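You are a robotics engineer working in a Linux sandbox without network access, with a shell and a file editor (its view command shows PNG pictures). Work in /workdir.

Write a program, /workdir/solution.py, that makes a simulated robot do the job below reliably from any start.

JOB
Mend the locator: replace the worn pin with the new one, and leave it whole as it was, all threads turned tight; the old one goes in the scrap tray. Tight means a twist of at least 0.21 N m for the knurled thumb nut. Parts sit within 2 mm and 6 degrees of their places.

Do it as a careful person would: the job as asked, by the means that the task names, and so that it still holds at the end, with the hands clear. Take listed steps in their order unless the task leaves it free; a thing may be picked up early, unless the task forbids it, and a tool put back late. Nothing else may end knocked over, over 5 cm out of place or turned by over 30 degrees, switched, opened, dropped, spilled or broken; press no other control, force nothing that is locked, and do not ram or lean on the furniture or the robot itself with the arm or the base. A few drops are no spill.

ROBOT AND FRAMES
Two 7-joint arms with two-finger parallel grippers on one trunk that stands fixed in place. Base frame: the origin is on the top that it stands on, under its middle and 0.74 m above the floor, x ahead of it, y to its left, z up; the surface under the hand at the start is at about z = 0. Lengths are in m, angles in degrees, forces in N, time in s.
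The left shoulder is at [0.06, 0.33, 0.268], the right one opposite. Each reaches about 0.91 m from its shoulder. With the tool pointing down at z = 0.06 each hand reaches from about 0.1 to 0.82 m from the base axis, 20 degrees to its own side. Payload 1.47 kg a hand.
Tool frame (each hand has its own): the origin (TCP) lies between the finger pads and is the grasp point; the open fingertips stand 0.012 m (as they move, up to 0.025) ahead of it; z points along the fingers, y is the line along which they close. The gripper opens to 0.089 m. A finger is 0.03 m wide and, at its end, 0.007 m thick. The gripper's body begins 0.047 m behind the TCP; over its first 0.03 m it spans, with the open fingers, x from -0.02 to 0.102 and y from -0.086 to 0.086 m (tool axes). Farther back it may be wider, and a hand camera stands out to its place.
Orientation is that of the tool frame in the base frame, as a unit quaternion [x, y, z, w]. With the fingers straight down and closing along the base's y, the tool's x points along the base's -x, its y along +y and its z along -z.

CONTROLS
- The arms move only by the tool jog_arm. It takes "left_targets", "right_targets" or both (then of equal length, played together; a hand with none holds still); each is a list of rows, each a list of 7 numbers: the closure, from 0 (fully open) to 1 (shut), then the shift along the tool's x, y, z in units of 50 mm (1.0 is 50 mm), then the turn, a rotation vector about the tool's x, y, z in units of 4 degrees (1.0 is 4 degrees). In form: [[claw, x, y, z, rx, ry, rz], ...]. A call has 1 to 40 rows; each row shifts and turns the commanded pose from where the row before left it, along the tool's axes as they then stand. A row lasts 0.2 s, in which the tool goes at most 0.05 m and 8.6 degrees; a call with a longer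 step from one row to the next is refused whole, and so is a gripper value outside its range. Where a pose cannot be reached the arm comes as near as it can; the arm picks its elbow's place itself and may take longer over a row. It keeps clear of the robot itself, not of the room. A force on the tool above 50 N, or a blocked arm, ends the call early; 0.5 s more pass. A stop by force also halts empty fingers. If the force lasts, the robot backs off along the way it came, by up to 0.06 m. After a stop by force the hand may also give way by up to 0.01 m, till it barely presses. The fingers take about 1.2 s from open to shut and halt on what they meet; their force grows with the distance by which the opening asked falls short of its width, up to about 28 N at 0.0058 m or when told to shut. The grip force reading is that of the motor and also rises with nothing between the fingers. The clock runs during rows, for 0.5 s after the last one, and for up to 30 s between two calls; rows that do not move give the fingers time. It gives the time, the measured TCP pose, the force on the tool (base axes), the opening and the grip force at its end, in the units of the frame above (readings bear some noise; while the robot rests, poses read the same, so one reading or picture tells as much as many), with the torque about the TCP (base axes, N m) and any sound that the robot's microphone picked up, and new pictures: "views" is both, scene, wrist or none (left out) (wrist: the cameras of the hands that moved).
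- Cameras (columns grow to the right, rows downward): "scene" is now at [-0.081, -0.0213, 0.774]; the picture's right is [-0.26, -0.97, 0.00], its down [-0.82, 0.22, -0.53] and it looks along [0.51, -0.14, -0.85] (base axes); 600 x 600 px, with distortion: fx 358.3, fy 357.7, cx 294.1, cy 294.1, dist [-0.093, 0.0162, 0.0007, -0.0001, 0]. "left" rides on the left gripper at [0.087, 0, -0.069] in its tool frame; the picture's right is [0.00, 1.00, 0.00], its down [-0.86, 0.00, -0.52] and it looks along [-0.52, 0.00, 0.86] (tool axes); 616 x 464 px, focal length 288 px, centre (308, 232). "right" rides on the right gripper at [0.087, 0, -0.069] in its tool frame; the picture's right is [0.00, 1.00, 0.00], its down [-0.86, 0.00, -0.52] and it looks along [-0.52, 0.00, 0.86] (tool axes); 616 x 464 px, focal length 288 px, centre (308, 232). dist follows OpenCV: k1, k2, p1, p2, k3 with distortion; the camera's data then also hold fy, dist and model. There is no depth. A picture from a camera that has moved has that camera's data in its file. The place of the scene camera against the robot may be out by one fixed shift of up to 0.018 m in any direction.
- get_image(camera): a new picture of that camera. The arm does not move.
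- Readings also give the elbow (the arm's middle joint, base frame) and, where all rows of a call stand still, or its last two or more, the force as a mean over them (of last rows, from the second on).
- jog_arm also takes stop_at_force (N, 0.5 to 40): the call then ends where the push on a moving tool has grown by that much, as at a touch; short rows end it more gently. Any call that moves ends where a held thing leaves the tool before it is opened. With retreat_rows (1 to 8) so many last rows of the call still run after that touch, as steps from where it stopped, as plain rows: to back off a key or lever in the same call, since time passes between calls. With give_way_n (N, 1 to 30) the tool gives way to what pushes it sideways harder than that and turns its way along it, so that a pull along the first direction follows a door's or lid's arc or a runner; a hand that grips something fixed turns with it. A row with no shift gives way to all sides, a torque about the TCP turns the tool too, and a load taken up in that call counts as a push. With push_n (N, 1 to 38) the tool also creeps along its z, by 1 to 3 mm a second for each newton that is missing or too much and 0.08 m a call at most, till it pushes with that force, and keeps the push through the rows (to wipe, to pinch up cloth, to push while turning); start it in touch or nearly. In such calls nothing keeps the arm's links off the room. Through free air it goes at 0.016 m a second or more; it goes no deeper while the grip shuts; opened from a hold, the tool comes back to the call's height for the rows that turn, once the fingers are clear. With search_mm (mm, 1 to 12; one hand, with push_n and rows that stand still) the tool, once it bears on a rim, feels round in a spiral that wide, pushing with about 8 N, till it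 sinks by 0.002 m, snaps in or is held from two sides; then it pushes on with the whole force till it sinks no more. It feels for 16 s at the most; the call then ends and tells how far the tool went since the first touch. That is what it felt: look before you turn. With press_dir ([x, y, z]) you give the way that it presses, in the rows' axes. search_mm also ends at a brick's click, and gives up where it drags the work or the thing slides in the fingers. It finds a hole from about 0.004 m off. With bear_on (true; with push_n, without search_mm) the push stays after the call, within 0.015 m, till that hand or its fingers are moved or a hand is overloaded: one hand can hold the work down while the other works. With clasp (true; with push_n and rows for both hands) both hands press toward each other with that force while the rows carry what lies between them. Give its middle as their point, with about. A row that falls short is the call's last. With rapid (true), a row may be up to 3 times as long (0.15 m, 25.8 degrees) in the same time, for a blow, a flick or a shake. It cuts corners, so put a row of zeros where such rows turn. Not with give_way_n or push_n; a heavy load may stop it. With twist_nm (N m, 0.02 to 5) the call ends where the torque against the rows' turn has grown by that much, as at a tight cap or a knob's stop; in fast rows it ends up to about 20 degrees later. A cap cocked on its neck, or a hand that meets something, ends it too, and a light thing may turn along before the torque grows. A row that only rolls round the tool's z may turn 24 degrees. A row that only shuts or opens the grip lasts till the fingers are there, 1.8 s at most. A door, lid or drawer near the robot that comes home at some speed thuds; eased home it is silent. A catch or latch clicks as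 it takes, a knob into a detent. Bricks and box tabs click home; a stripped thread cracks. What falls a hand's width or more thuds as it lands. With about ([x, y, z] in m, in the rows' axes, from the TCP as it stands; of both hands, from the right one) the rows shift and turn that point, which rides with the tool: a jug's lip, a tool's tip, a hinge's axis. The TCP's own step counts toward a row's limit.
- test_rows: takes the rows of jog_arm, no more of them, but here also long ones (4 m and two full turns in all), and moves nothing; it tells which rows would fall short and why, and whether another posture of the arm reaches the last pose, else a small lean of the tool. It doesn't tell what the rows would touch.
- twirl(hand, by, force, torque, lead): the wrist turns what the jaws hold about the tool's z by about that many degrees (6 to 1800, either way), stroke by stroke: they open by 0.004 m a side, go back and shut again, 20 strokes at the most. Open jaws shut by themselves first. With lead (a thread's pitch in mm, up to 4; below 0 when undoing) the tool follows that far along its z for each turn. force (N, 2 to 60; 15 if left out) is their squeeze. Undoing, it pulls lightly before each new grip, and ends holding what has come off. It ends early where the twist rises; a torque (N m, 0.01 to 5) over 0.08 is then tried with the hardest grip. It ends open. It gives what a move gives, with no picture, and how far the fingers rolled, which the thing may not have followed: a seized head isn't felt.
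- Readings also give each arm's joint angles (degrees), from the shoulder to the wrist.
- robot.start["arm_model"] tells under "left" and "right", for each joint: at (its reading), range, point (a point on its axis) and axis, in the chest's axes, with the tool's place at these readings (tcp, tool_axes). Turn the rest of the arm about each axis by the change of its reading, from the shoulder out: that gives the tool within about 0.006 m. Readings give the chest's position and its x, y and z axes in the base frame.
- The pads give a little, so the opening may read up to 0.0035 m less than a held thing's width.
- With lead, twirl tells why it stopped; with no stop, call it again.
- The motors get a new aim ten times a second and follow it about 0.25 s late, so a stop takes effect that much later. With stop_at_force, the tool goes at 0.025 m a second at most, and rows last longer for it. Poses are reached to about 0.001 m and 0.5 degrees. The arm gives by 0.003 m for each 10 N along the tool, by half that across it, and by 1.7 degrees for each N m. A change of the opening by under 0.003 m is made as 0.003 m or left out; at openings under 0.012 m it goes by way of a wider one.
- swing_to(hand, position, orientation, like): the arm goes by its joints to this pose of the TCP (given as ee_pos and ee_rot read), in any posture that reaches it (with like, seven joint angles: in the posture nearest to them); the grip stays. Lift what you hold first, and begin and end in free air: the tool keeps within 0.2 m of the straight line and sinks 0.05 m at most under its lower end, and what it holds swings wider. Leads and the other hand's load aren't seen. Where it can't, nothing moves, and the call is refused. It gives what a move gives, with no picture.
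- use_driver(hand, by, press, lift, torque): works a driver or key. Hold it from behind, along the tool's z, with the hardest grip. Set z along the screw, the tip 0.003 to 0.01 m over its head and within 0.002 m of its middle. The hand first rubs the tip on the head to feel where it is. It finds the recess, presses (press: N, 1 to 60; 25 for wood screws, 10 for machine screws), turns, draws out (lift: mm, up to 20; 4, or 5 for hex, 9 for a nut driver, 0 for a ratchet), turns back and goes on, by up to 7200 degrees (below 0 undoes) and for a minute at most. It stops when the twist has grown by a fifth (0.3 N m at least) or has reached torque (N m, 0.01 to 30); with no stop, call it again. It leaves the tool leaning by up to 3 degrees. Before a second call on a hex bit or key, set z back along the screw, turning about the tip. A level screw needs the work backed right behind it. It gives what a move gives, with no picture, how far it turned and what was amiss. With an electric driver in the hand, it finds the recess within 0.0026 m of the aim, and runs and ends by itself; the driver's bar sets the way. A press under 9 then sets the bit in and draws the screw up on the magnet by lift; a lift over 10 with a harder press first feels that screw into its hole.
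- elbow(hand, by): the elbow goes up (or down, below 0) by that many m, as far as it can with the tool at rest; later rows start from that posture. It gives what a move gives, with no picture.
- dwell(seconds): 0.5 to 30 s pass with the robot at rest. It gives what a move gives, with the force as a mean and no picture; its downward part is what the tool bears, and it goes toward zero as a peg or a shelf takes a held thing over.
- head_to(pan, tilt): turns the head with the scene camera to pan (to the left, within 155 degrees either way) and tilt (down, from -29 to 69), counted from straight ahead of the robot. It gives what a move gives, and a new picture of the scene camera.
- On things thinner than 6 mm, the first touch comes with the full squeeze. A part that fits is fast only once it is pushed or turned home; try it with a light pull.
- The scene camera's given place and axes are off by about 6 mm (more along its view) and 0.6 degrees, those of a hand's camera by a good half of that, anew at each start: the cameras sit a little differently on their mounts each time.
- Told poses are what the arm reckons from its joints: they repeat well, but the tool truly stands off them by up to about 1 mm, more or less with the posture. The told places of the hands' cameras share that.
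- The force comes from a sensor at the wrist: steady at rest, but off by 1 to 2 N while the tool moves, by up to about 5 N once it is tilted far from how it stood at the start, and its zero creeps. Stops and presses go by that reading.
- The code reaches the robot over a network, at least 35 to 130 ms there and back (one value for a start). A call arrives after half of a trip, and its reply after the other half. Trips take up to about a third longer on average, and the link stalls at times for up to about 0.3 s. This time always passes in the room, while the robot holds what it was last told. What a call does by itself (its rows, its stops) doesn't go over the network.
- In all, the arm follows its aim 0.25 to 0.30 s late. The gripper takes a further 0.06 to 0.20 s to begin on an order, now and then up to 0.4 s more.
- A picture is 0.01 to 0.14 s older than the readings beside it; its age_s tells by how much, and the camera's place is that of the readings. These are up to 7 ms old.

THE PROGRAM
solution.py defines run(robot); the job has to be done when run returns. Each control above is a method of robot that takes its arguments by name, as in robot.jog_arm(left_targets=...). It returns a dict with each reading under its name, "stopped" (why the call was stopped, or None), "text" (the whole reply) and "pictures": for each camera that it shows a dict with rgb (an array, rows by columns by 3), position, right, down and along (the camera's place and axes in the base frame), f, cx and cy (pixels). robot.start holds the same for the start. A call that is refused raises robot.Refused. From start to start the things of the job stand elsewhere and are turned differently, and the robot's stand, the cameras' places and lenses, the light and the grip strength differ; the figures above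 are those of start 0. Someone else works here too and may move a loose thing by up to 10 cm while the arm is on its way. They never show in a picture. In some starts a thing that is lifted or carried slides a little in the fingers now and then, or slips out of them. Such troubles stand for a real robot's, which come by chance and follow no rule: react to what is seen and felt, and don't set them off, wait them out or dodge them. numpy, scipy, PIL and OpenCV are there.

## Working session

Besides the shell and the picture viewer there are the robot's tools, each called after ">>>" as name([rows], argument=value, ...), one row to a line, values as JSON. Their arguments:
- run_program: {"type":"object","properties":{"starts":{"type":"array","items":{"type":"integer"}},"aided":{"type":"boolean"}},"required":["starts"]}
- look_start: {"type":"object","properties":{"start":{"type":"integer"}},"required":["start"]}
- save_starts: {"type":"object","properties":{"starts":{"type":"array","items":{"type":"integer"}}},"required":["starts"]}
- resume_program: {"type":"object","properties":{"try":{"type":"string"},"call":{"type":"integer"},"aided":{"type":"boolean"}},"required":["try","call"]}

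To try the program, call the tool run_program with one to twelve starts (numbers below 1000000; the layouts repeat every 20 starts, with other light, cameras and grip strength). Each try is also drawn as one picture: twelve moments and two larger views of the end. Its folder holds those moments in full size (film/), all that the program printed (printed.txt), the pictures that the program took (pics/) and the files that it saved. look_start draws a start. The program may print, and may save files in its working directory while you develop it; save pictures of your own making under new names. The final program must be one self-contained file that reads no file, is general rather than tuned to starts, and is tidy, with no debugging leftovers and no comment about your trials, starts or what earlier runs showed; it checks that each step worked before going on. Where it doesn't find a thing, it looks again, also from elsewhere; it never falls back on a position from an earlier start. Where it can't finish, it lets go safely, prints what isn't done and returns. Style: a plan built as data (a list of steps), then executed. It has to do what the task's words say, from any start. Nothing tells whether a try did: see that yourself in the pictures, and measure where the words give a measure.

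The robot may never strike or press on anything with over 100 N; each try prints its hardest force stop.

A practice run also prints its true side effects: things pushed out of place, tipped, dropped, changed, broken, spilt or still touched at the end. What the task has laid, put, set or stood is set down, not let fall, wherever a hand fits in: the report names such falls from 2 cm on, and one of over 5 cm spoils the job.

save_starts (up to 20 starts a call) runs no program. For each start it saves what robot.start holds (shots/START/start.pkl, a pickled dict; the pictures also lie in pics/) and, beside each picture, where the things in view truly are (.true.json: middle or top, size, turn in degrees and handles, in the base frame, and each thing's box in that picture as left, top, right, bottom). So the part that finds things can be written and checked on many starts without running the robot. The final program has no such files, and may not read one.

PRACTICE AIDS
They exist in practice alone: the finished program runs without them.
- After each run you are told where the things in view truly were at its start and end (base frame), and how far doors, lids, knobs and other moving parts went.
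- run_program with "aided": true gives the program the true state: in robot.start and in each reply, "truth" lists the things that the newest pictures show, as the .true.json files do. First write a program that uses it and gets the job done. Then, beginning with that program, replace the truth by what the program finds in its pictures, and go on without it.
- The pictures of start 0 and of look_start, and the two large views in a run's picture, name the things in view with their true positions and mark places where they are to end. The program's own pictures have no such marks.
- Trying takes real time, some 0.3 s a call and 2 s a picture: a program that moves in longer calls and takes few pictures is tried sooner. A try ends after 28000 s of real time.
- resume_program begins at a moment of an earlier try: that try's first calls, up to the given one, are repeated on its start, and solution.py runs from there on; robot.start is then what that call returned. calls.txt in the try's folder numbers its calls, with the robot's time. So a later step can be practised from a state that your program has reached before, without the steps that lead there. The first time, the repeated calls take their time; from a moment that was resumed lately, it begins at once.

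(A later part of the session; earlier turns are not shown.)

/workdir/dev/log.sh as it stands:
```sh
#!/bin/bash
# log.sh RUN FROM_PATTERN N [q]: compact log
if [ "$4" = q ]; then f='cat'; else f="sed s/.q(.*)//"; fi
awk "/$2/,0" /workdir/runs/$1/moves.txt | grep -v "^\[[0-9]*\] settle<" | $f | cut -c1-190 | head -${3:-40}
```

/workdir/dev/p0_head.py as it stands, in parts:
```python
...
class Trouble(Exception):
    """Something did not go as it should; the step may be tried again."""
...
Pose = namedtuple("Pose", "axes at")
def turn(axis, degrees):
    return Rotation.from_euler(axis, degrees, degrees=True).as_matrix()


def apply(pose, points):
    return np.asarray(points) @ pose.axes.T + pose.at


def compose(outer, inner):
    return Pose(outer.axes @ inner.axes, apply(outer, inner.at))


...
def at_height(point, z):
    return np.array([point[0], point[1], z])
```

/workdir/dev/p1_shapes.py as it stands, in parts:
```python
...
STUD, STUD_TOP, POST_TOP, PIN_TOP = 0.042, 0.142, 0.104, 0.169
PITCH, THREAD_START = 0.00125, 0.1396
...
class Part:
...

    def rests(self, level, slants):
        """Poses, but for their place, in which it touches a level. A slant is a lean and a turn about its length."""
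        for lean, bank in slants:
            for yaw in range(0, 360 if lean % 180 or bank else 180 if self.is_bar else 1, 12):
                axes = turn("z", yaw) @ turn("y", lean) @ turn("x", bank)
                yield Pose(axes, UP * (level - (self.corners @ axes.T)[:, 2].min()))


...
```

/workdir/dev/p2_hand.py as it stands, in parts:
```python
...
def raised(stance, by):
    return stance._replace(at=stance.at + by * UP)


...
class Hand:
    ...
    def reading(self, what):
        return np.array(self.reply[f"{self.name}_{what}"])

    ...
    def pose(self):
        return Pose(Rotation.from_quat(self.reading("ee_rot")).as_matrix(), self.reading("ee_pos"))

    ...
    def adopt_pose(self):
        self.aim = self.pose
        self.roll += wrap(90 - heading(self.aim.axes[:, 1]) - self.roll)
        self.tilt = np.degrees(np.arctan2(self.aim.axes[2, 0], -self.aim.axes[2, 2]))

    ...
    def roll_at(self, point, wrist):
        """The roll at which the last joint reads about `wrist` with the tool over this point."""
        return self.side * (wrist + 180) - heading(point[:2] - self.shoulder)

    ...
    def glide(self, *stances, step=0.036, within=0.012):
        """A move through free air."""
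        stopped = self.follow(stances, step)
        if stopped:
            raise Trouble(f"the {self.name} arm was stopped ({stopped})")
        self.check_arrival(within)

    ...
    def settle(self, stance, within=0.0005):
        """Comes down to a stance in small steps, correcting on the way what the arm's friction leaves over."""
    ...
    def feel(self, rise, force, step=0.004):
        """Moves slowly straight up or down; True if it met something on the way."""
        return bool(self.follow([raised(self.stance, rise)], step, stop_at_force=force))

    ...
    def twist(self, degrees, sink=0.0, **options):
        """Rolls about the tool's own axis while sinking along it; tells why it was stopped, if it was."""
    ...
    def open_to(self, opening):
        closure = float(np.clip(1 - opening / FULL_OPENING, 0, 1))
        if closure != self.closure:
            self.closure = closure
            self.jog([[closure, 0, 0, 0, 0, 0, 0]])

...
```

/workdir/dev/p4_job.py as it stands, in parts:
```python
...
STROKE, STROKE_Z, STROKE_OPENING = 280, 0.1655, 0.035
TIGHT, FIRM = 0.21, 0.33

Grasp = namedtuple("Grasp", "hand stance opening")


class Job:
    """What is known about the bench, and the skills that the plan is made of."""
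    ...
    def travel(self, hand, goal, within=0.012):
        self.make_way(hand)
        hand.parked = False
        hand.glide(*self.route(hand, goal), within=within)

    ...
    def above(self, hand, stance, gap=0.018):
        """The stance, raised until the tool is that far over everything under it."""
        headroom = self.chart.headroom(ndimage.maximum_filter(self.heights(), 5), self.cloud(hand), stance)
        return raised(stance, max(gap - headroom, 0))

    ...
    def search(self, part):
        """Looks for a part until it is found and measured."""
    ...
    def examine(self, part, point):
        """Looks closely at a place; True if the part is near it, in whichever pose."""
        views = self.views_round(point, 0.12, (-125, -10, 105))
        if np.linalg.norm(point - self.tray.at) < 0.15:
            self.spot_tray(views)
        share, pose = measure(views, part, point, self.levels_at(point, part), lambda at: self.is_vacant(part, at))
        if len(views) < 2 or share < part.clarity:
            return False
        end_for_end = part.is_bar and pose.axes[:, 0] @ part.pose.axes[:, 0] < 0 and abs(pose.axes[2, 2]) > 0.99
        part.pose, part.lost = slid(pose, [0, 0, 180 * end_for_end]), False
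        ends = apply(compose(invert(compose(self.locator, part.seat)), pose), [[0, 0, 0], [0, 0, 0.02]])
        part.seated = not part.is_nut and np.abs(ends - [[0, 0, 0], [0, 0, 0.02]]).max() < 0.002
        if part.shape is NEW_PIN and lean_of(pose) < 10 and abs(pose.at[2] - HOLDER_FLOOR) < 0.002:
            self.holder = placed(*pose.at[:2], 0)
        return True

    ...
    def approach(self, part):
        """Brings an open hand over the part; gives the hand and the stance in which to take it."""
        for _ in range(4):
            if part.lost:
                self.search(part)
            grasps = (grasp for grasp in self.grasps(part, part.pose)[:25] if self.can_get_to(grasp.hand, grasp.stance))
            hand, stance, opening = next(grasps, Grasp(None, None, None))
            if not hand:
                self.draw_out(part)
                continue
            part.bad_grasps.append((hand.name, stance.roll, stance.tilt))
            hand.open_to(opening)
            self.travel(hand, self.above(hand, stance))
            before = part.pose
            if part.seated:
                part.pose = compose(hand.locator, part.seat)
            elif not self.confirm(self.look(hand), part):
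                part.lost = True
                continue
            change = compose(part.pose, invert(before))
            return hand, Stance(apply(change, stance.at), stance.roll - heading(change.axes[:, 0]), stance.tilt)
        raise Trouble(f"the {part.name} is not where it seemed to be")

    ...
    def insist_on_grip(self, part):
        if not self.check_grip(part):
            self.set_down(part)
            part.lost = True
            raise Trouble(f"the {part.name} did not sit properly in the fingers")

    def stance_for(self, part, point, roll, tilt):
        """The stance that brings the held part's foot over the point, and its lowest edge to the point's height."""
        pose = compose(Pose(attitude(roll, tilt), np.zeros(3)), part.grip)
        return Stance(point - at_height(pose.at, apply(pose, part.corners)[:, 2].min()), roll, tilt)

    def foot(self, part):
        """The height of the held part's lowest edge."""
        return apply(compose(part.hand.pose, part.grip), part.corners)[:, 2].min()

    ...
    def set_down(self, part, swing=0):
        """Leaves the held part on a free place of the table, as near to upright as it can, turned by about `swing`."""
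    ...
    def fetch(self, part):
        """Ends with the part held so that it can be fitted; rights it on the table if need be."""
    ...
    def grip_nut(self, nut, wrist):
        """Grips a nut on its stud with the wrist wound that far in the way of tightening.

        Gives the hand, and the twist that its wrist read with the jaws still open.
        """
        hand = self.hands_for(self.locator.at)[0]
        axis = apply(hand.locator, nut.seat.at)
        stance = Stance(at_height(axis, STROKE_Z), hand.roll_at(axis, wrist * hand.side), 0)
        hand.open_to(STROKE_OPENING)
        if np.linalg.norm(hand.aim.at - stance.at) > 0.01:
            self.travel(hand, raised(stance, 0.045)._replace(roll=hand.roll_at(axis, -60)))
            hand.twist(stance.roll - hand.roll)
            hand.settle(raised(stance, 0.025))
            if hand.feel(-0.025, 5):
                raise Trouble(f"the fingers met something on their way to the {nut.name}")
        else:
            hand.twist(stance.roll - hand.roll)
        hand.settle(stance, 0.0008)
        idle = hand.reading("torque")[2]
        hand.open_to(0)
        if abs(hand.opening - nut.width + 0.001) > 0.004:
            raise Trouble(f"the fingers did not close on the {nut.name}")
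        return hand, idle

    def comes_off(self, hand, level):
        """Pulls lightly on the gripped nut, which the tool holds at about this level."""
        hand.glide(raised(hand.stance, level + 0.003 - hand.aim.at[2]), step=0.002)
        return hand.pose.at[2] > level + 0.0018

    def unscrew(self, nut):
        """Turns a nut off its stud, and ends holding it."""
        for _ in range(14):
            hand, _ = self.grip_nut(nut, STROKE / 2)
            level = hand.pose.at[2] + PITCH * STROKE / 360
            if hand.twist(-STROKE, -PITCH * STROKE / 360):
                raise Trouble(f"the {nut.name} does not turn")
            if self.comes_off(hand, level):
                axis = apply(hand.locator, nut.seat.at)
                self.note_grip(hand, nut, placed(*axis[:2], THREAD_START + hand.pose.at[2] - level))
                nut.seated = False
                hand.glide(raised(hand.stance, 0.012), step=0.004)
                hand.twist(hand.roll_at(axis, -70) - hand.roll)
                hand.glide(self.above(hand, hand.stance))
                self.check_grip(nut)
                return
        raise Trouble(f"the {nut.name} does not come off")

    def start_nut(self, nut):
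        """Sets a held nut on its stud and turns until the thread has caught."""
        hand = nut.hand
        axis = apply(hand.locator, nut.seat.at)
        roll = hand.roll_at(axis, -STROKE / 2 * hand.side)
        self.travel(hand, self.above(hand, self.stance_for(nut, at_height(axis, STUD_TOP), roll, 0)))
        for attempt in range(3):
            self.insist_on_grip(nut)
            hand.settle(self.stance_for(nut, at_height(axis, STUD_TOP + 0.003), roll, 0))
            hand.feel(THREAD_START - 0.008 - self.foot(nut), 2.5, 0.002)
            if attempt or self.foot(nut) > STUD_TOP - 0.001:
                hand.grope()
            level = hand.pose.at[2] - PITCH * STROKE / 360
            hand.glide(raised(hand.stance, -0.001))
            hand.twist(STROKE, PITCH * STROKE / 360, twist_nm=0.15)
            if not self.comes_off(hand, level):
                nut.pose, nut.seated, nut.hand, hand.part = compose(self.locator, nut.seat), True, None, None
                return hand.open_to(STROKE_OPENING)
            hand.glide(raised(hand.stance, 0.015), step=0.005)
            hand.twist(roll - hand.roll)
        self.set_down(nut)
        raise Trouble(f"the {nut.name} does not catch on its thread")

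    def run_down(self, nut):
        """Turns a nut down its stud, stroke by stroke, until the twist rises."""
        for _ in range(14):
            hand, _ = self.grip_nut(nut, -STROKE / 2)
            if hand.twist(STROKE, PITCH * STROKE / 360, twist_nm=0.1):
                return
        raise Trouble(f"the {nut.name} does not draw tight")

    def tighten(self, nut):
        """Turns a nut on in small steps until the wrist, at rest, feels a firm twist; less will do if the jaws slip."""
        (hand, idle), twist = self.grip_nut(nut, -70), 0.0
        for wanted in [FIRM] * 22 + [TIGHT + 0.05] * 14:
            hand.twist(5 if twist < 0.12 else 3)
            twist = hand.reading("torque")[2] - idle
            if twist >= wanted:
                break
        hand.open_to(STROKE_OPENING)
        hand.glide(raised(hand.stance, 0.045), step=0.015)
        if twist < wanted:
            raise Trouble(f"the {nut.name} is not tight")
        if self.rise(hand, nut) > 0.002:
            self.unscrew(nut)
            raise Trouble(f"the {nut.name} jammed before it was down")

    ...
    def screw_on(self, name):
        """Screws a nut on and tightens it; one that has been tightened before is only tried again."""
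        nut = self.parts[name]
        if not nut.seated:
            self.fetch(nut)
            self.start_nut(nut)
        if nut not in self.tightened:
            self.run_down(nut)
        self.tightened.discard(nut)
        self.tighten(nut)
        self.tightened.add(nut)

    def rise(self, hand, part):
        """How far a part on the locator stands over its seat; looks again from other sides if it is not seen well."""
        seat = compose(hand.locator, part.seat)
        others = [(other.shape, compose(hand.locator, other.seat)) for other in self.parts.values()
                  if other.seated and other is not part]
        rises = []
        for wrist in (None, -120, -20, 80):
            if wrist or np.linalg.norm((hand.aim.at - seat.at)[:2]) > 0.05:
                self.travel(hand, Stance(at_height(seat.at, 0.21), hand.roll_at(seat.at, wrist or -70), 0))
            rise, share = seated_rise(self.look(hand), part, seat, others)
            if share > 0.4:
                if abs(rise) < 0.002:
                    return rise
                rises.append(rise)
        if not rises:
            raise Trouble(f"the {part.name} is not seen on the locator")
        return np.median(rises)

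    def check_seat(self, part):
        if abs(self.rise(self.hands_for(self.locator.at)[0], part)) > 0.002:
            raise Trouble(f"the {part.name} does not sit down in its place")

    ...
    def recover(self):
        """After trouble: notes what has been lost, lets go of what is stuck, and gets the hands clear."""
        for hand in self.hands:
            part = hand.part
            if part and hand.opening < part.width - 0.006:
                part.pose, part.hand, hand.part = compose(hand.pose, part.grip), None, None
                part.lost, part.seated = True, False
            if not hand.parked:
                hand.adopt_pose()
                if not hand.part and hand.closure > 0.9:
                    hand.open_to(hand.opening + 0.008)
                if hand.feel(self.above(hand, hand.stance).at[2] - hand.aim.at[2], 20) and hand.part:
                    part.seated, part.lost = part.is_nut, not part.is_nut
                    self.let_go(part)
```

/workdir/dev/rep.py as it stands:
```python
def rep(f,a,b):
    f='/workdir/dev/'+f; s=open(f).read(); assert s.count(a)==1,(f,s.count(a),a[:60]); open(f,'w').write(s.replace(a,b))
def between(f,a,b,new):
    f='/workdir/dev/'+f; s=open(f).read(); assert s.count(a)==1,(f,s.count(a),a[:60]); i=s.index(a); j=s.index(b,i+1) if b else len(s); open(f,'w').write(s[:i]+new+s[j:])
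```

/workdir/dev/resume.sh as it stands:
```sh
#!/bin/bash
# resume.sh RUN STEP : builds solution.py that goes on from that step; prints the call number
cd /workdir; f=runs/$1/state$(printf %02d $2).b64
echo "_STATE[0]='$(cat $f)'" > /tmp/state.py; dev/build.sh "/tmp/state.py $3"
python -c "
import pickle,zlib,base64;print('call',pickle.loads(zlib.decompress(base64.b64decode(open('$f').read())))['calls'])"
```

```bash
cd /workdir; awk '/===== screw on the second/,0' runs/037_start215/moves.txt | sed 's/ q(.*)//' | cut -c1-170 | head -64
```

```text
[617] ===== screw on the second nut calls 386
[618] open_to<approach<take r (284.5 -42.4 210.8) r84.8 t0.3 F(0.1 0.2 -0.6) T-0.02 w48.4  
[622] travel<approach<take r (351.5 -462.5 58.5) r135.1 t0.1 F(0.0 0.1 -0.3) T-0.02 w48.4  
[622] VIEW 55 approach<take<fetch
[622] CONFIRM second nut True ov0.96 sh1.00 d(0.4 -0.2 0.0) (351.6 -463.1 0.0) yaw-69.7 up(0.00 0.00 1.00) 
[623] settle<take<fetch r (352.3 -462.8 58.5) r135.0 t0.1 F(-0.1 0.3 -0.3) T-0.02 w48.4  
[625] feel<take<fetch r (352.4 -462.5 27.6) r135.0 t0.1 F(0.0 0.1 -0.4) T-0.02 w48.4  
[626] settle<take<fetch r (352.4 -462.5 27.6) r135.0 t0.1 F(0.0 0.2 -0.4) T-0.01 w48.4  
[627] settle<take<fetch r (352.2 -463.4 27.4) r135.0 t0.1 F(-0.1 0.2 -0.3) T-0.02 w48.4  
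[628] open_to<take<fetch r (352.2 -463.4 27.4) r135.0 t0.1 F(-0.1 0.3 -0.2) T-0.01 w27.6  
[628] VIEW 56 note_grip<take<fetch
[628] HELD second nut 1.00 d(-0.2 0.0 -0.0) hold(-0.5 0.0 15.4) lean0.1 
[630] feel<take<fetch r (352.0 -463.0 45.2) r135.0 t0.1 F(0.1 0.5 -1.3) T-0.01 w27.6  
[630] VIEW 57 check_grip<take<fetch
[630] HELD second nut 1.00 d(0.0 0.0 0.1) hold(-0.5 0.0 15.4) lean0.1 
[637] travel<start_nut<screw_on r (283.1 41.6 213.3) r-18.8 t-0.5 F(0.0 0.4 -0.9) T-0.02 w27.6  
[637] VIEW 58 check_grip<insist_on_grip<start_nut
[637] HELD second nut 0.96 d(-0.0 0.0 -0.0) hold(-0.5 0.0 15.4) lean0.1 
[638] settle<start_nut<screw_on r (284.4 41.5 179.7) r-18.6 t0.0 F(0.4 0.3 -0.9) T-0.02 w27.6  
[639] settle<start_nut<screw_on r (284.1 42.0 176.2) r-18.8 t-0.1 F(0.1 0.6 -1.1) T-0.02 w27.6  
[640] settle<start_nut<screw_on r (284.3 42.1 172.2) r-19.3 t0.3 F(-0.1 0.5 -1.0) T-0.01 w27.6  
[640] settle<start_nut<screw_on r (283.9 42.1 172.1) r-18.8 t-0.4 F(-0.2 0.5 -1.1) T-0.02 w27.6  
[641] settle<start_nut<screw_on r (285.3 41.4 172.7) r-18.8 t-0.1 F(0.1 0.4 -1.2) T-0.03 w27.6  
[642] settle<start_nut<screw_on r (283.9 41.9 172.5) r-18.8 t-0.1 F(0.0 0.2 -1.2) T-0.03 w27.6  
[643] feel<start_nut<screw_on r (284.0 41.8 168.7) r-18.8 t-0.1 F(-0.2 0.4 -0.6) T-0.03 w27.2: t 
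[661] grope<start_nut<screw_on r (282.8 38.9 168.9) r-18.8 t0.2 F(1.9 -1.4 5.0) T-0.03 w26.0  
[662] start_nut<screw_on r (282.7 38.9 168.9) r-18.8 t0.2 F(1.8 -1.3 4.9) T-0.03 w26.0  
[665] twist<start_nut<screw_on r (281.4 40.6 168.7) r-98.7 t-0.3 F(0.2 1.3 7.1) T0.02 w26.0  
[666] comes_off<start_nut<screw_on r (281.1 39.0 169.0) r-98.5 t0.1 F(0.7 1.8 2.5) T-0.01 w26.0  
[667] open_to<start_nut<screw_on r (280.9 38.8 168.5) r-99.0 t0.2 F(-0.2 0.3 -0.4) T-0.02 w35.1  
[670] twist<grip_nut<run_down r (280.3 40.3 170.2) r-19.5 t0.1 F(-0.7 2.8 1.3) T-0.01 w36.0  
[671] settle<grip_nut<run_down r (283.1 42.2 169.5) r-19.0 t0.2 F(-0.4 1.3 -0.1) T-0.02 w35.6  
[672] settle<grip_nut<run_down r (284.3 43.4 167.7) r-19.1 t0.1 F(-2.1 2.7 2.1) T-0.02 w36.0  
[672] settle<grip_nut<run_down r (284.7 43.8 167.3) r-18.6 t0.1 F(-2.5 3.7 3.5) T-0.02 w36.4  
[673] settle<grip_nut<run_down r (284.8 43.5 167.1) r-18.6 t-0.1 F(-2.3 4.9 4.7) T-0.02 w36.4  
[674] settle<grip_nut<run_down r (284.9 43.4 167.0) r-18.9 t-0.2 F(-3.6 5.7 6.5) T-0.01 w36.8  
[675] settle<grip_nut<run_down r (285.0 43.0 167.0) r-19.1 t-0.1 F(-3.9 7.7 6.0) T-0.02 w37.7  
[676] open_to<grip_nut<run_down r (281.8 49.4 169.1) r-19.5 t-0.6 F(-8.1 19.6 5.4) T-0.03 w22.0  
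[676] TROUBLE the fingers did not close on the second nut
[678] open_to<recover r (281.7 50.4 169.8) r-19.5 t-0.6 F(0.0 0.4 -0.5) T-0.02 w30.4  
[680] feel<recover r (285.3 38.3 185.0) r-18.9 t-0.0 F(-0.2 0.8 -0.2) T-0.02 w30.4  
[681] open_to<grip_nut<run_down r (285.3 38.3 185.0) r-18.9 t-0.0 F(-0.1 0.3 -0.3) T-0.02 w34.4  
[684] travel<grip_nut<run_down r (288.5 31.4 203.4) r61.9 t-1.7 F(0.1 0.3 -0.2) T-0.02 w34.4  
[684] TROUBLE the right arm fell short of its aim
[686] feel<recover<stand_back r (288.6 31.9 211.1) r61.9 t-1.8 F(0.1 0.1 -0.5) T-0.02 w34.4  
[687] unwind<park<withdraw r (288.6 31.4 399.9) r61.9 t-1.8 F(0.1 0.2 -0.4) T-0.02 w34.4  
[691] open_to<grip_nut<run_down l (277.8 479.6 358.5) r-114.5 t-0.2 F(-0.7 -0.3 0.4) T-0.02 w34.9  
[695] travel<grip_nut<run_down l (282.8 42.2 208.3) r-68.2 t-0.2 F(-0.6 -0.1 0.6) T-0.01 w34.9  
[698] twist<grip_nut<run_down l (282.8 41.7 209.0) r91.8 t0.3 F(-0.3 -0.4 1.5) T0.00 w34.9  
[699] settle<grip_nut<run_down l (282.9 42.2 194.0) r91.9 t0.2 F(-0.6 -0.3 0.4) T-0.01 w34.9  
[700] settle<grip_nut<run_down l (283.9 41.8 193.0) r91.9 t0.2 F(-0.6 -0.6 1.0) T-0.01 w34.9  
[700] settle<grip_nut<run_down l (283.5 42.2 190.4) r92.1 t0.0 F(-0.7 -0.7 0.4) T-0.01 w34.9  
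[702] feel<grip_nut<run_down l (283.3 42.4 165.2) r92.1 t-0.0 F(-0.6 -0.2 0.7) T0.00 w34.9  
[704] settle<grip_nut<run_down l (283.3 42.5 164.3) r92.1 t0.0 F(-0.5 -0.3 0.7) T0.00 w34.9  heard: thud
[705] settle<grip_nut<run_down l (284.3 42.2 165.1) r92.1 t0.0 F(-0.6 -0.6 0.8) T-0.01 w34.9  
[706] open_to<grip_nut<run_down l (283.9 42.3 164.9) r92.1 t-0.0 F(-2.4 -0.7 0.7) T-0.01 w6.9  
[706] TROUBLE the fingers did not close on the second nut
[708] open_to<recover l (283.9 42.3 164.9) r92.1 t-0.0 F(-1.0 -0.8 0.8) T-0.01 w14.4  
[710] feel<recover l (283.9 41.9 192.9) r92.3 t-0.2 F(-0.5 -0.8 0.6) T-0.01 w14.4  
[711] open_to<grip_nut<run_down l (283.9 41.9 192.8) r92.3 t-0.2 F(-0.6 -0.8 0.6) T-0.01 w34.4  
[718] travel<grip_nut<run_down l (283.6 42.3 210.8) r-68.0 t0.3 F(-0.4 -0.4 1.0) T-0.01 w34.4  
[720] twist<grip_nut<run_down l (283.6 42.0 211.0) r92.3 t-0.1 F(-0.5 -0.4 0.8) T-0.01 w34.4  
[721] settle<grip_nut<run_down l (283.7 42.1 196.7) r92.3 t-0.1 F(-0.3 -0.6 0.8) T-0.01 w34.4  
[722] settle<grip_nut<run_down l (284.0 42.3 193.3) r92.3 t0.1 F(-0.9 -0.5 1.0) T0.00 w34.4  
```

```bash
cd /workdir; grep -n "^\[643\]\|^\[661\]\|^\[665\]" runs/037_start215/moves.txt | cut -c1-300; head -3 runs/037_start215/calls.txt; awk '{print}' runs/037_start215/calls.txt | grep -E " 6(4[0-9]|6[0-9])(\.| )" | cut -c1-260 | head; echo; grep -h -A4 "feel<start_nut" runs/03[67]*/moves.txt | grep -E "feel<start_nut|grope|twist<start_nut|comes_off" | sed 's/ q(.*)//' | cut -c1-150 | awk '{print $2,$6,$9,$10,$11,$12,$13,$14,$15}' | paste - - - | head -50
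```

```text
443:[643] feel<start_nut<screw_on r (284.0 41.8 168.7) r-18.8 t-0.1 F(-0.2 0.4 -0.6) T-0.03 w27.2 q(105 -4 -46 130 -3 52 -137) stopped in row 4 (right hand): t 
444:[661] grope<start_nut<screw_on r (282.8 38.9 168.9) r-18.8 t0.2 F(1.9 -1.4 5.0) T-0.03 w26.0 q(102 -4 -43 131 -3 52 -138)  
446:[665] twist<start_nut<screw_on r (281.4 40.6 168.7) r-98.7 t-0.3 F(0.2 1.3 7.1) T0.02 w26.0 q(79 -3 -20 131 -1 52 141)  
1 4.6 s jog_arm
2 10.8 s jog_arm
3 10.9 s get_image
404 640.5 s jog_arm
405 641.2 s jog_arm
406 642.1 s jog_arm
407 643.4 s jog_arm
408 660.6 s jog_arm
409 661.5 s jog_arm
410 664.6 s jog_arm
411 665.7 s jog_arm
412 666.7 s jog_arm
413 669.9 s jog_arm

feel<start_nut<screw_on 167.3) F(0.1 -0.3 -0.5) T0.01 w25.5: t 	twist<start_nut<screw_on 166.4) F(-0.2 -0.6 2.5) T0.03 w25.5  	comes_off<start_nut<screw_on 166.5) F(3.4 2.9 -7.2) T-0.01 w25.5  
feel<start_nut<screw_on 167.0) F(0.5 -0.5 -0.3) T0.01 w25.5: t 	twist<start_nut<screw_on 166.1) F(-0.4 -0.2 2.0) T0.04 w25.5  	comes_off<start_nut<screw_on 166.1) F(2.3 3.3 -6.7) T-0.01 w25.5  
feel<start_nut<screw_on 167.9) F(-0.1 -0.3 0.4) T0.00 w27.6: t 	twist<start_nut<screw_on 166.8) F(-1.1 -1.3 3.6) T0.05 w27.6  	comes_off<start_nut<screw_on 166.8) F(3.7 3.3 -7.4) T-0.01 w27.6  
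feel<start_nut<screw_on 167.5) F(-0.2 -0.2 0.5) T0.03 w26.8: t 	twist<start_nut<screw_on 166.1) F(2.7 1.9 1.8) T0.05 w26.0  	comes_off<start_nut<screw_on 166.1) F(4.4 5.7 -5.7) T0.05 w26.0  
feel<start_nut<screw_on 168.6) F(0.0 -0.4 0.2) T0.00 w25.5: t 	twist<start_nut<screw_on 167.8) F(-0.5 1.2 2.2) T-0.02 w25.5  	comes_off<start_nut<screw_on 167.8) F(2.9 6.0 -6.7) T0.01 w26.0  
feel<start_nut<screw_on 167.5) F(-0.2 -0.5 0.5) T0.01 w28.1: t 	twist<start_nut<screw_on 166.3) F(-0.2 -0.6 2.8) T0.04 w27.6  	comes_off<start_nut<screw_on 166.3) F(2.1 2.9 -4.7) T-0.01 w27.6  
feel<start_nut<screw_on 167.5) F(0.1 0.6 0.4) T0.01 w27.5: t 	twist<start_nut<screw_on 166.1) F(-1.7 2.2 2.3) T0.00 w27.5  	comes_off<start_nut<screw_on 166.2) F(0.9 5.3 -6.0) T0.02 w27.5  
feel<start_nut<screw_on 167.0) F(0.0 0.7 0.3) T-0.03 w26.9: t 	twist<start_nut<screw_on 165.7) F(-0.6 -0.3 2.0) T-0.03 w25.8  	comes_off<start_nut<screw_on 165.8) F(1.5 3.3 -5.5) T-0.01 w25.8  
feel<start_nut<screw_on 166.8) F(-1.0 -0.4 -0.9) T-0.03 w26.8: t 	twist<start_nut<screw_on 165.8) F(-2.3 0.2 2.5) T0.02 w26.0  	comes_off<start_nut<screw_on 165.9) F(0.6 4.0 -6.7) T0.02 w26.0  
feel<start_nut<screw_on 167.2) F(0.2 -1.0 -0.7) T-0.03 w26.0: t 	twist<start_nut<screw_on 166.1) F(-0.6 -1.1 2.0) T0.02 w26.0  	comes_off<start_nut<screw_on 166.1) F(1.4 3.3 -6.2) T0.02 w26.0  
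feel<start_nut<screw_on 167.3) F(0.4 0.2 0.5) T0.02 w27.9: t 	twist<start_nut<screw_on 166.1) F(1.2 -0.7 2.8) T0.05 w27.5  	comes_off<start_nut<screw_on 166.1) F(5.7 4.5 -6.2) T0.02 w27.5  
feel<start_nut<screw_on 166.7) F(-0.3 0.0 0.1) T0.03 w25.8: t 	twist<start_nut<screw_on 165.9) F(-1.3 -0.6 3.1) T0.04 w25.8  	comes_off<start_nut<screw_on 165.9) F(1.1 2.8 -4.1) T0.00 w25.8  
feel<start_nut<screw_on 167.0) F(0.3 0.0 -0.1) T-0.02 w25.6: t 	twist<start_nut<screw_on 165.9) F(-0.6 2.0 1.7) T-0.03 w25.6  	comes_off<start_nut<screw_on 165.9) F(0.3 6.3 -5.9) T-0.05 w25.6  
feel<start_nut<screw_on 167.2) F(0.4 0.4 -0.9) T-0.01 w28.1: t 	twist<start_nut<screw_on 166.2) F(-0.2 -1.1 2.2) T0.01 w28.1  	comes_off<start_nut<screw_on 166.2) F(1.2 2.9 -5.4) T-0.03 w28.1  
feel<start_nut<screw_on 166.4) F(-0.2 -0.1 0.1) T0.02 w25.9: t 	twist<start_nut<screw_on 165.2) F(2.2 -3.8 3.1) T0.02 w25.9  	comes_off<start_nut<screw_on 165.2) F(5.6 0.0 -6.0) T0.02 w25.9  
feel<start_nut<screw_on 167.7) F(0.3 -0.7 0.1) T-0.03 w27.4: t 	twist<start_nut<screw_on 166.1) F(0.0 -0.6 -0.1) T0.02 w25.9  	comes_off<start_nut<screw_on 166.1) F(1.9 2.5 -6.9) T-0.03 w25.9  
feel<start_nut<screw_on 167.9) F(0.2 0.4 0.1) T-0.02 w25.9: t 	twist<start_nut<screw_on 166.5) F(-1.0 2.6 2.3) T0.00 w25.9  	comes_off<start_nut<screw_on 166.5) F(2.1 6.4 -7.1) T0.01 w25.9  
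feel<start_nut<screw_on 167.3) F(0.2 0.1 -0.5) T0.00 w28.1: t 	twist<start_nut<screw_on 166.1) F(-0.3 -0.5 3.1) T0.01 w27.8  	comes_off<start_nut<screw_on 166.1) F(2.4 3.7 -6.6) T-0.04 w27.8  
feel<start_nut<screw_on 167.0) F(0.6 0.3 0.5) T-0.02 w27.2: t 	twist<start_nut<screw_on 165.7) F(3.1 -0.4 3.2) T0.03 w26.0  	comes_off<start_nut<screw_on 165.7) F(3.4 1.4 -3.7) T-0.02 w26.0  
feel<start_nut<screw_on 168.9) F(-0.4 0.2 -0.2) T0.00 w26.0: t 	grope<start_nut<screw_on 166.8) F(-0.4 1.9 0.3) T0.00 w26.0: i 	twist<start_nut<screw_on 165.8) F(1.6 -0.7 3.4) T0.02 w25.5  
comes_off<start_nut<screw_on 165.8) F(3.7 2.3 -3.4) T0.02 w25.5  	feel<start_nut<screw_on 167.2) F(0.4 0.4 -0.1) T0.00 w27.2: t 	twist<start_nut<screw_on 165.9) F(-2.8 -3.6 4.8) T-0.03 w26.0  
comes_off<start_nut<screw_on 166.0) F(0.8 0.3 -7.8) T-0.06 w26.0  	feel<start_nut<screw_on 167.2) F(0.0 0.4 0.2) T-0.03 w25.6: t 	twist<start_nut<screw_on 166.3) F(-1.8 0.9 2.4) T-0.03 w25.6  
comes_off<start_nut<screw_on 166.3) F(-0.1 4.5 -4.5) T-0.03 w25.6  	feel<start_nut<screw_on 167.5) F(-0.7 -0.4 0.4) T0.00 w27.5: t 	twist<start_nut<screw_on 166.1) F(-0.9 -0.8 2.7) T0.03 w27.5  
comes_off<start_nut<screw_on 166.1) F(0.9 3.1 -5.3) T-0.02 w27.5  	feel<start_nut<screw_on 167.5) F(-0.9 -0.2 0.8) T0.02 w27.5: t 	twist<start_nut<screw_on 166.3) F(-1.1 -1.5 3.3) T0.03 w27.5  
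comes_off<start_nut<screw_on 166.3) F(0.7 2.5 -3.9) T-0.01 w27.5  	feel<start_nut<screw_on 166.8) F(0.1 0.6 0.9) T-0.01 w26.0: t 	twist<start_nut<screw_on 165.8) F(-0.9 -0.1 3.5) T0.00 w26.0  
comes_off<start_nut<screw_on 165.8) F(2.6 3.2 -5.7) T0.00 w25.5  	feel<start_nut<screw_on 167.3) F(0.0 0.7 0.1) T-0.04 w26.8: t 	twist<start_nut<screw_on 166.0) F(-0.3 0.5 3.4) T0.01 w26.0  
comes_off<start_nut<screw_on 166.0) F(2.2 4.2 -5.2) T-0.04 w26.0  	feel<start_nut<screw_on 167.1) F(-0.8 0.0 0.1) T0.01 w27.6: t 	twist<start_nut<screw_on 166.2) F(-0.7 -0.6 2.4) T0.03 w27.6  
comes_off<start_nut<screw_on 166.2) F(1.2 4.1 -6.3) T0.04 w27.6  	feel<start_nut<screw_on 167.1) F(-0.3 0.3 -0.1) T0.02 w27.9: t 	twist<start_nut<screw_on 165.9) F(-0.8 -0.2 2.5) T0.03 w27.9  
comes_off<start_nut<screw_on 166.0) F(1.2 3.7 -5.8) T0.00 w27.9  	feel<start_nut<screw_on 167.6) F(0.3 0.0 0.3) T0.01 w26.0: t 	twist<start_nut<screw_on 166.6) F(2.5 0.4 2.5) T-0.01 w26.0  
comes_off<start_nut<screw_on 166.6) F(3.5 5.5 -7.3) T0.01 w26.0  	feel<start_nut<screw_on 167.7) F(0.7 0.0 0.3) T-0.02 w28.1: t 	twist<start_nut<screw_on 166.0) F(1.1 0.6 0.5) T-0.01 w28.1  
comes_off<start_nut<screw_on 166.0) F(3.6 4.0 -6.0) T-0.01 w28.1  	feel<start_nut<screw_on 167.4) F(0.2 0.2 0.7) T-0.01 w26.7: t 	twist<start_nut<screw_on 166.2) F(-0.1 -0.1 3.5) T0.03 w26.1  
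comes_off<start_nut<screw_on 166.2) F(2.2 3.4 -4.3) T-0.02 w26.1  	feel<start_nut<screw_on 167.4) F(0.6 0.2 0.7) T0.00 w25.5: t 	twist<start_nut<screw_on 166.7) F(0.6 -0.5 3.4) T0.04 w25.5  
comes_off<start_nut<screw_on 166.7) F(2.9 2.6 -3.4) T-0.01 w25.5  	feel<start_nut<screw_on 167.8) F(-0.1 -0.1 0.5) T0.00 w27.2: t 	twist<start_nut<screw_on 166.1) F(-4.6 -2.9 4.1) T0.01 w26.9  
comes_off<start_nut<screw_on 166.1) F(-0.9 2.6 -8.5) T-0.04 w26.9  	feel<start_nut<screw_on 167.4) F(-0.6 -0.8 -0.2) T0.00 w27.5: t 	twist<start_nut<screw_on 166.2) F(-2.8 -2.9 3.5) T0.01 w27.5  
comes_off<start_nut<screw_on 166.3) F(1.2 2.4 -6.4) T-0.02 w27.5  	feel<start_nut<screw_on 166.7) F(0.7 -0.2 0.2) T0.00 w25.7: t 	twist<start_nut<screw_on 165.7) F(2.1 2.2 1.7) T0.03 w25.7  
comes_off<start_nut<screw_on 165.7) F(5.2 5.3 -6.1) T0.03 w25.7  	feel<start_nut<screw_on 166.6) F(1.1 -0.2 0.2) T0.00 w27.1: t 	twist<start_nut<screw_on 165.6) F(0.8 -0.7 3.1) T0.03 w26.9  
comes_off<start_nut<screw_on 165.6) F(2.9 2.8 -4.5) T0.01 w26.9  	feel<start_nut<screw_on 167.3) F(-0.3 -0.6 0.4) T0.01 w25.6: t 	twist<start_nut<screw_on 166.6) F(-2.4 1.6 3.1) T0.03 w25.6  
comes_off<start_nut<screw_on 166.6) F(1.0 5.4 -6.4) T0.03 w25.6  	feel<start_nut<screw_on 167.7) F(-0.2 -0.7 0.9) T0.02 w27.2: t 	twist<start_nut<screw_on 166.7) F(-0.3 -1.0 3.2) T0.02 w26.9  
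comes_off<start_nut<screw_on 166.7) F(1.8 2.5 -5.0) T0.01 w26.9  	feel<start_nut<screw_on 168.2) F(0.8 -0.1 -0.2) T-0.02 w27.6: t 	twist<start_nut<screw_on 167.1) F(-1.0 -0.7 2.9) T0.00 w27.6  
comes_off<start_nut<screw_on 167.1) F(2.0 3.1 -6.1) T-0.03 w27.6  	feel<start_nut<screw_on 168.7) F(-0.2 0.4 -0.6) T-0.03 w27.2: t 	grope<start_nut<screw_on 168.9) F(1.9 -1.4 5.0) T-0.03 w26.0  
twist<start_nut<screw_on 168.7) F(0.2 1.3 7.1) T0.02 w26.0  	comes_off<start_nut<screw_on 169.0) F(0.7 1.8 2.5) T-0.01 w26.0  	feel<start_nut<screw_on 167.7) F(0.2 0.1 0.4) T0.00 w27.6: t 
twist<start_nut<screw_on 166.4) F(0.1 -0.5 3.2) T0.01 w27.6  	comes_off<start_nut<screw_on 166.4) F(3.1 2.9 -5.1) T0.02 w27.6  	feel<start_nut<screw_on 167.1) F(0.2 0.6 0.0) T-0.01 w28.1: t 
twist<start_nut<screw_on 166.1) F(-2.1 1.4 2.0) T0.00 w28.1  	comes_off<start_nut<screw_on 166.1) F(-0.5 4.5 -5.1) T0.02 w28.1  	feel<start_nut<screw_on 168.0) F(0.3 0.1 1.3) T0.01 w27.6: t 
twist<start_nut<screw_on 166.4) F(-2.4 0.4 4.0) T0.04 w27.1  	comes_off<start_nut<screw_on 166.4) F(-0.3 4.1 -4.2) T0.04 w27.1  	feel<start_nut<screw_on 167.8) F(-0.3 -0.3 1.5) T0.06 w27.1: t 
twist<start_nut<screw_on 166.6) F(-1.8 0.4 4.6) T0.06 w26.0  	comes_off<start_nut<screw_on 166.6) F(0.8 4.4 -3.9) T0.01 w26.0  	feel<start_nut<screw_on 167.9) F(-0.3 -0.2 0.3) T-0.01 w27.5: t 
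twist<start_nut<screw_on 166.8) F(0.5 -2.1 3.1) T0.02 w27.5  	comes_off<start_nut<screw_on 166.8) F(4.0 1.2 -5.1) T-0.03 w27.5  	feel<start_nut<screw_on 167.2) F(-0.6 0.0 0.1) T-0.04 w26.1: t 
twist<start_nut<screw_on 166.1) F(-1.0 -0.3 2.9) T0.02 w26.1  	comes_off<start_nut<screw_on 166.1) F(1.6 3.2 -4.9) T-0.03 w26.1  	feel<start_nut<screw_on 166.7) F(0.0 -0.5 0.2) T0.03 w28.1: t 
twist<start_nut<screw_on 165.8) F(-0.2 2.3 1.6) T0.04 w28.1  	comes_off<start_nut<screw_on 165.8) F(2.3 4.9 -6.0) T0.01 w28.1  	feel<start_nut<screw_on 167.0) F(-0.1 -0.1 0.1) T-0.02 w28.1: t 
twist<start_nut<screw_on 165.8) F(0.7 0.7 2.3) T-0.01 w28.1  	comes_off<start_nut<screw_on 165.8) F(1.9 3.3 -4.3) T0.01 w28.1  	
```

```bash
cd /workdir; python - <<'E'
import glob,re,numpy as np
P=re.compile(r'\[(\d+)\] (\S+) ([rl]) \((.*?)\) r(\S+) t(\S+) F\((.*?)\) T(\S+) w(\S+) q\(.*?\) ?(.*)')
pulls={'start':[], 'un':[]}; n=0
for f in sorted(glob.glob('runs/0[1-3]*/moves.txt')):
    L=[g for g in map(P.match,open(f)) if g]
    for i,g in enumerate(L[:-5]):
        at=lambda g:np.array(g[4].split(),float); F=lambda g:np.array(g[7].split(),float)
        if g[2].startswith('feel<start_nut'): n+=1
        if g[2].startswith('grope<start_nut'):
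            c=next(h for h in L[i:] if h[2].startswith('comes_off'))
            print(f[5:18],'d',(at(g)-at(L[i-1])).round(1),'dt',int(g[1])-int(L[i-1][1]),'F',F(g)[2],g[10][:40],'| pull F',F(c)[2],'dz',round(at(c)[2]-at(g)[2],1))
        if g[2].startswith('comes_off'):
            pulls['start' if 'start' in g[2] else 'un'].append((at(g)[2]-at(L[i-1])[2],F(g)[2],L[i+1][2].startswith('open_to')))
print(n)
for k,v in pulls.items():
    v=np.array(v)
    for held in (1,0):
        w=v[v[:,2]==held]
        if len(w): print(k,'held' if held else 'off',len(w),'dz',np.percentile(w[:,0],[0,1,50,99,100]).round(1),'F',np.percentile(w[:,1],[0,1,10,50,90,99,100]).round(1))
E
```

```text
024_start138/ d [ 0.7 -9.6 -2.9] dt 16 F 3.9   | pull F -0.9 dz 1.7
030_start161/ d [-2.9 -0.5 -2.3] dt 18 F 2.4   | pull F -5.7 dz -1.1
036_start209/ d [-0.8  0.  -2.1] dt 6 F 0.3 stopped in row 2 (right hand): i  | pull F -3.4 dz -1.0
037_start215/ d [-1.2 -2.9  0.2] dt 18 F 5.0   | pull F 2.5 dz 0.1
316
start held 172 dz [-0.1  0.   0.   0.2  0.3] F [-11.   -9.4  -6.9  -5.5  -3.9  -3.1   2.5]
start off 7 dz [0.4 0.5 1.6 4.8 5. ] F [-0.9 -0.9 -0.6 -0.3 -0.1 -0.   0. ]
un held 1547 dz [-0.1  0.   0.   0.1  0.7] F [-12.5 -10.3  -9.3  -7.1  -5.7  -3.8  -2.7]
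un off 218 dz [1.6 2.  3.3 4.4 4.7] F [-1.4 -1.3 -1.  -0.6 -0.2  0.1  0.6]
```

```bash
cd /workdir; python - <<'E'
import glob,re,numpy as np,json
P=re.compile(r'\[(\d+)\] (\S+) ([rl]) \((.*?)\) r(\S+) t(\S+) F\((.*?)\) T(\S+) w(\S+) q\(.*?\) ?(.*)')
out=[]
for f in sorted(glob.glob('runs/02[4-9]*/moves.txt')+glob.glob('runs/03*/moves.txt')):
    lines=open(f).read().split('\n'); hold=None
    for i,l in enumerate(lines):
        h=re.search(r'HELD \w+ nut.*hold\((.*?)\)',l)
        if h: hold=np.array(h[1].split(),float)
        g=P.match(l)
        if g and g[2].startswith('feel<start_nut'):
            at=np.array(g[4].split(),float); r=np.radians(float(g[5]))
            c=at[:2]+hold[0]*np.array([-np.cos(r),np.sin(r)])
            tx=min((235,285,335),key=lambda x:abs(x-c[0])); ty=min((y+s for y in(-50,0,50,100,150) for s in(-42,42)),key=lambda y:abs(y-c[1]))
            out.append((at[2]-hold[2]-12,c[0]-tx,c[1]-ty,'grope' in lines[i+1],g[3]=='l'))
o=np.array(out); print(len(o),'left',o[:,4].sum())
print('foot',np.percentile(o[:,0],[0,1,10,50,90,97,99,100]).round(1))
print('dx',np.percentile(o[:,1],[0,10,50,90,100]).round(1),'dy',np.percentile(o[:,2],[0,10,50,90,100]).round(1))
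print(o[np.argsort(-o[:,0])[:12]].round(1))
E
```

```text
141 left 9.0
foot [138.9 139.  139.2 139.5 139.8 140.9 141.5 143. ]
dx [-1.4 -0.3  0.2  0.7  1.2] dy [-0.8 -0.3  0.1  0.5  1.2]
[[ 1.430e+02  1.000e+00  1.200e+00  1.000e+00  0.000e+00]
 [ 1.416e+02 -5.000e-01 -8.000e-01  1.000e+00  0.000e+00]
 [ 1.413e+02  9.000e-01 -2.000e-01  1.000e+00  0.000e+00]
 [ 1.413e+02 -5.000e-01 -0.000e+00  1.000e+00  0.000e+00]
 [ 1.410e+02  1.000e-01  1.000e-01  0.000e+00  0.000e+00]
 [ 1.403e+02 -6.000e-01  5.000e-01  0.000e+00  0.000e+00]
 [ 1.402e+02  1.000e+00  1.000e+00  0.000e+00  0.000e+00]
 [ 1.401e+02  1.000e+00 -1.000e-01  0.000e+00  0.000e+00]
 [ 1.400e+02  1.000e-01  7.000e-01  0.000e+00  0.000e+00]
 [ 1.399e+02  3.000e-01  1.000e-01  0.000e+00  0.000e+00]
 [ 1.399e+02  2.000e-01  1.000e-01  0.000e+00  0.000e+00]
 [ 1.399e+02  3.000e-01  5.000e-01  0.000e+00  0.000e+00]]
```

```bash
cd /workdir; python - <<'E'
exec(open('dev/rep.py').read())
rep('p4_job.py','''TIGHT, FIRM = 0.21, 0.33
''','''TIGHT, FIRM = 0.21, 0.33
NUT_AIMS = [radius * turn("z", bearing)[:, 0] for radius, spacing in ((0, 360), (0.0008, 90), (0.0016, 45))
            for bearing in range(0, 360, spacing)]
''')
between('p4_job.py','    def comes_off(','    def unscrew(','''    def comes_off(self, hand, level):
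        """Pulls lightly on the gripped nut, which the tool holds at about this level, until it lifts or holds back."""
        for pull in (0.003, 0.0045, 0.006):
            hand.glide(raised(hand.stance, level + pull - hand.aim.at[2]), step=0.002)
            if hand.pose.at[2] > level + 0.0018:
                return True
            if hand.reading("force")[2] < -2.5:
                break
        return False

''')
between('p4_job.py','    def start_nut(','    def run_down(','''    def catches(self, hand):
        """Gives the nut that the hand has set on a stud one stroke; True if the thread then holds it."""
        level = hand.pose.at[2] - PITCH * STROKE / 360
        hand.glide(raised(hand.stance, -0.001))
        hand.twist(STROKE, PITCH * STROKE / 360, twist_nm=0.15)
        return not self.comes_off(hand, level)

    def start_nut(self, nut):
        """Sets a held nut on its stud and starts it on the thread; where it does not go, tries a little aside."""
        hand = nut.hand
        axis = apply(hand.locator, nut.seat.at)
        roll = hand.roll_at(axis, -STROKE / 2 * hand.side)
        self.travel(hand, self.above(hand, self.stance_for(nut, at_height(axis, STUD_TOP), roll, 0)))
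        for aside in NUT_AIMS:
            self.insist_on_grip(nut)
            hand.settle(self.stance_for(nut, at_height(axis + aside, STUD_TOP + 0.003), roll, 0))
            hand.feel(THREAD_START - 0.008 - self.foot(nut), 2.5, 0.002)
            if self.foot(nut) < STUD_TOP - 0.001 and self.catches(hand):
                nut.pose, nut.seated, nut.hand, hand.part = compose(self.locator, nut.seat), True, None, None
                hand.open_to(STROKE_OPENING)
                return
            hand.glide(raised(hand.stance, 0.015), step=0.005)
            hand.twist(roll - hand.roll)
        self.set_down(nut)
        raise Trouble(f"the {nut.name} does not catch on its thread")

''')
rep('p4_job.py','''        raise Trouble(f"the {nut.name} does not draw tight")''','''        self.unscrew(nut)
        raise Trouble(f"the {nut.name} does not draw tight")''')
rep('p4_job.py','''                raise Trouble(f"the fingers met something on their way to the {nut.name}")''','''                raise nut.astray("is not as it should be on its stud")''')
rep('p4_job.py','''            raise Trouble(f"the fingers did not close on the {nut.name}")''','''            raise nut.astray("is not between the fingers")''')
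rep('p4_job.py','''            part.lost = True
            raise Trouble(f"the fingers did not close on the {part.name}")''','''            raise part.astray("is not between the fingers")''')
rep('p4_job.py','''            part.lost = True
            raise Trouble(f"the {part.name} did not sit properly in the fingers")''','''            raise part.astray("did not sit properly in the fingers")''')
rep('p4_job.py','''            raise Trouble(f"the {part.name} is not seen on the locator")''','''            raise part.astray("is not seen on the locator")''')
rep('p4_job.py','''            raise Trouble(f"the {part.name} does not sit down in its place")''','''            raise part.astray("does not sit down in its place")''')
rep('p1_shapes.py','''    def rests(self, level, slants):''','''    def astray(self, complaint):
        """Notes that the part has to be looked for, and gives the trouble to raise."""
        self.lost, self.seated = True, False
        return Trouble(f"the {self.name} {complaint}")

    def rests(self, level, slants):''')
rep('p4_job.py','''                hand.adopt_pose()
                if not hand.part and hand.closure > 0.9:
                    hand.open_to(hand.opening + 0.008)
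''','''                if not hand.part and hand.closure > 0.9:
                    hand.open_to(hand.opening + 0.008)
                hand.adopt_pose()
''')
rep('p4_job.py','''        if not nut.seated:
            self.fetch(nut)
''','''        if not nut.seated:
            self.tightened.discard(nut)
            self.fetch(nut)
''')
E
dev/resume.sh 037_start215 10
```

```text
1688 solution.py
call 386
```

>>> resume_program(try="037_start215", call=386, aided=true)

```text
start 215: the program ran to its end; ended at 775 s after 117 calls; force stops 0; side effects: none; picture: runs/038_start215/film.png
truly, at the start (base frame, m): new pin middle [0.34, 0.2, 0.053], turned -90.0 degrees; blue keeper plate middle [0.285, 0.0, 0.11], turned -90.0 degrees; black rest block middle [0.285, 0.0, 0.127], turned -90.0 degrees; knurled thumb nut middle [0.285, 0.042, 0.141], turned -90.0 degrees; knurled thumb nut middle [0.285, -0.042, 0.141], turned -90.0 degrees; worn pin middle [0.285, 0.0, 0.124], turned -90.0 degrees; loc scrap top [0.28, -0.243, 0.004], turned -91.0 degrees; leaflet middle [0.507, 0.129, 0.133], turned -92.0 degrees; scrap tray middle [0.28, -0.243, 0.018], turned -91.0 degrees
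truly, at the end (base frame, m): new pin middle [0.285, 0.0, 0.124], turned -135.0 degrees; blue keeper plate middle [0.285, 0.0, 0.11], turned -90.0 degrees; black rest block middle [0.285, 0.001, 0.127], turned -90.0 degrees; knurled thumb nut middle [0.285, 0.042, 0.141], turned -14.0 degrees; knurled thumb nut middle [0.285, -0.042, 0.141], turned 23.0 degrees; worn pin middle [0.282, -0.241, 0.013], turned -160.0 degrees; loc scrap top [0.28, -0.243, 0.004], turned -91.0 degrees; scrap tray middle [0.28, -0.243, 0.018], turned -91.0 degrees
The locator is mended.
```

```bash
cd /workdir; dev/log.sh 038_start215 "start_nut" 8 | cut -c1-140; python - <<'E'
exec(open('dev/rep.py').read())
rep('p4_job.py','part.seated = not part.is_nut and np.abs(','part.seated = np.abs(')
E
cat > dev/badnut.py <<'E'

# ======== DEV: first start is faked off-centre, second start has a 1.9 mm bias; later one false alarm
_K=[0,0]
def _sn(s,nut,_o=Job.start_nut):
    _K[0]+=1; h=nut.hand; L=h.locator
    if _K[0]==1:
        axis=apply(L,nut.seat.at)+[-.002,-.0025,0]; roll=h.roll_at(axis,-140)
        s.travel(h,s.above(h,s.stance_for(nut,at_height(axis,STUD_TOP),roll,0)))
        h.settle(s.stance_for(nut,at_height(axis,STUD_TOP+.003),roll,0)); h.feel(-.008,2.5,.002)
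        nut.pose,nut.seated,nut.hand,h.part=compose(s.locator,nut.seat),True,None,None
        return h.open_to(STROKE_OPENING)
    h.locator=Pose(L.axes,L.at+[.0013,-.0014,0])
    try: _o(s,nut)
    finally: h.locator=L
Job.start_nut=_sn
def _ti(s,nut,_o=Job.tighten):
    _K[1]+=1
    if _K[1]==2: raise nut.astray('(false alarm)')
    _o(s,nut)
Job.tighten=_ti
E
dev/resume.sh 037_start215 10 dev/badnut.py
```

```text
[638] travel<start_nut<screw_on r (284.6 41.8 211.5) r-19.1 t0.0 F(-0.2 0.3 -0.8) T-0.02 w27.6  
[638] VIEW 4 check_grip<insist_on_grip<start_nut
[638] HELD second nut 0.89 d(-0.0 0.0 0.0) hold(0.4 0.0 16.3) lean-0.2 ERR(0.2 0.6 0.2) yaw74.3 ttilt0
[642] feel<start_nut<screw_on r (285.4 42.3 167.7) r-18.6 t-0.1 F(0.1 0.3 0.0) T-0.03 w27.6: t 
[643] catches<start_nut<screw_on r (285.5 42.2 167.7) r-18.6 t0.2 F(0.1 0.2 -0.3) T-0.01 w27.6  
[646] twist<catches<start_nut r (285.0 42.4 166.4) r-98.4 t-0.2 F(0.3 -0.5 2.1) T0.01 w27.6  
[647] comes_off<catches<start_nut r (285.1 42.3 166.4) r-98.3 t-0.5 F(2.1 3.4 -6.1) T-0.01 w27.6  
[649] open_to<start_nut<screw_on r (285.1 42.4 166.4) r-98.4 t-0.5 F(0.0 0.3 -0.5) T-0.02 w35.6  
1708 solution.py
call 386
```

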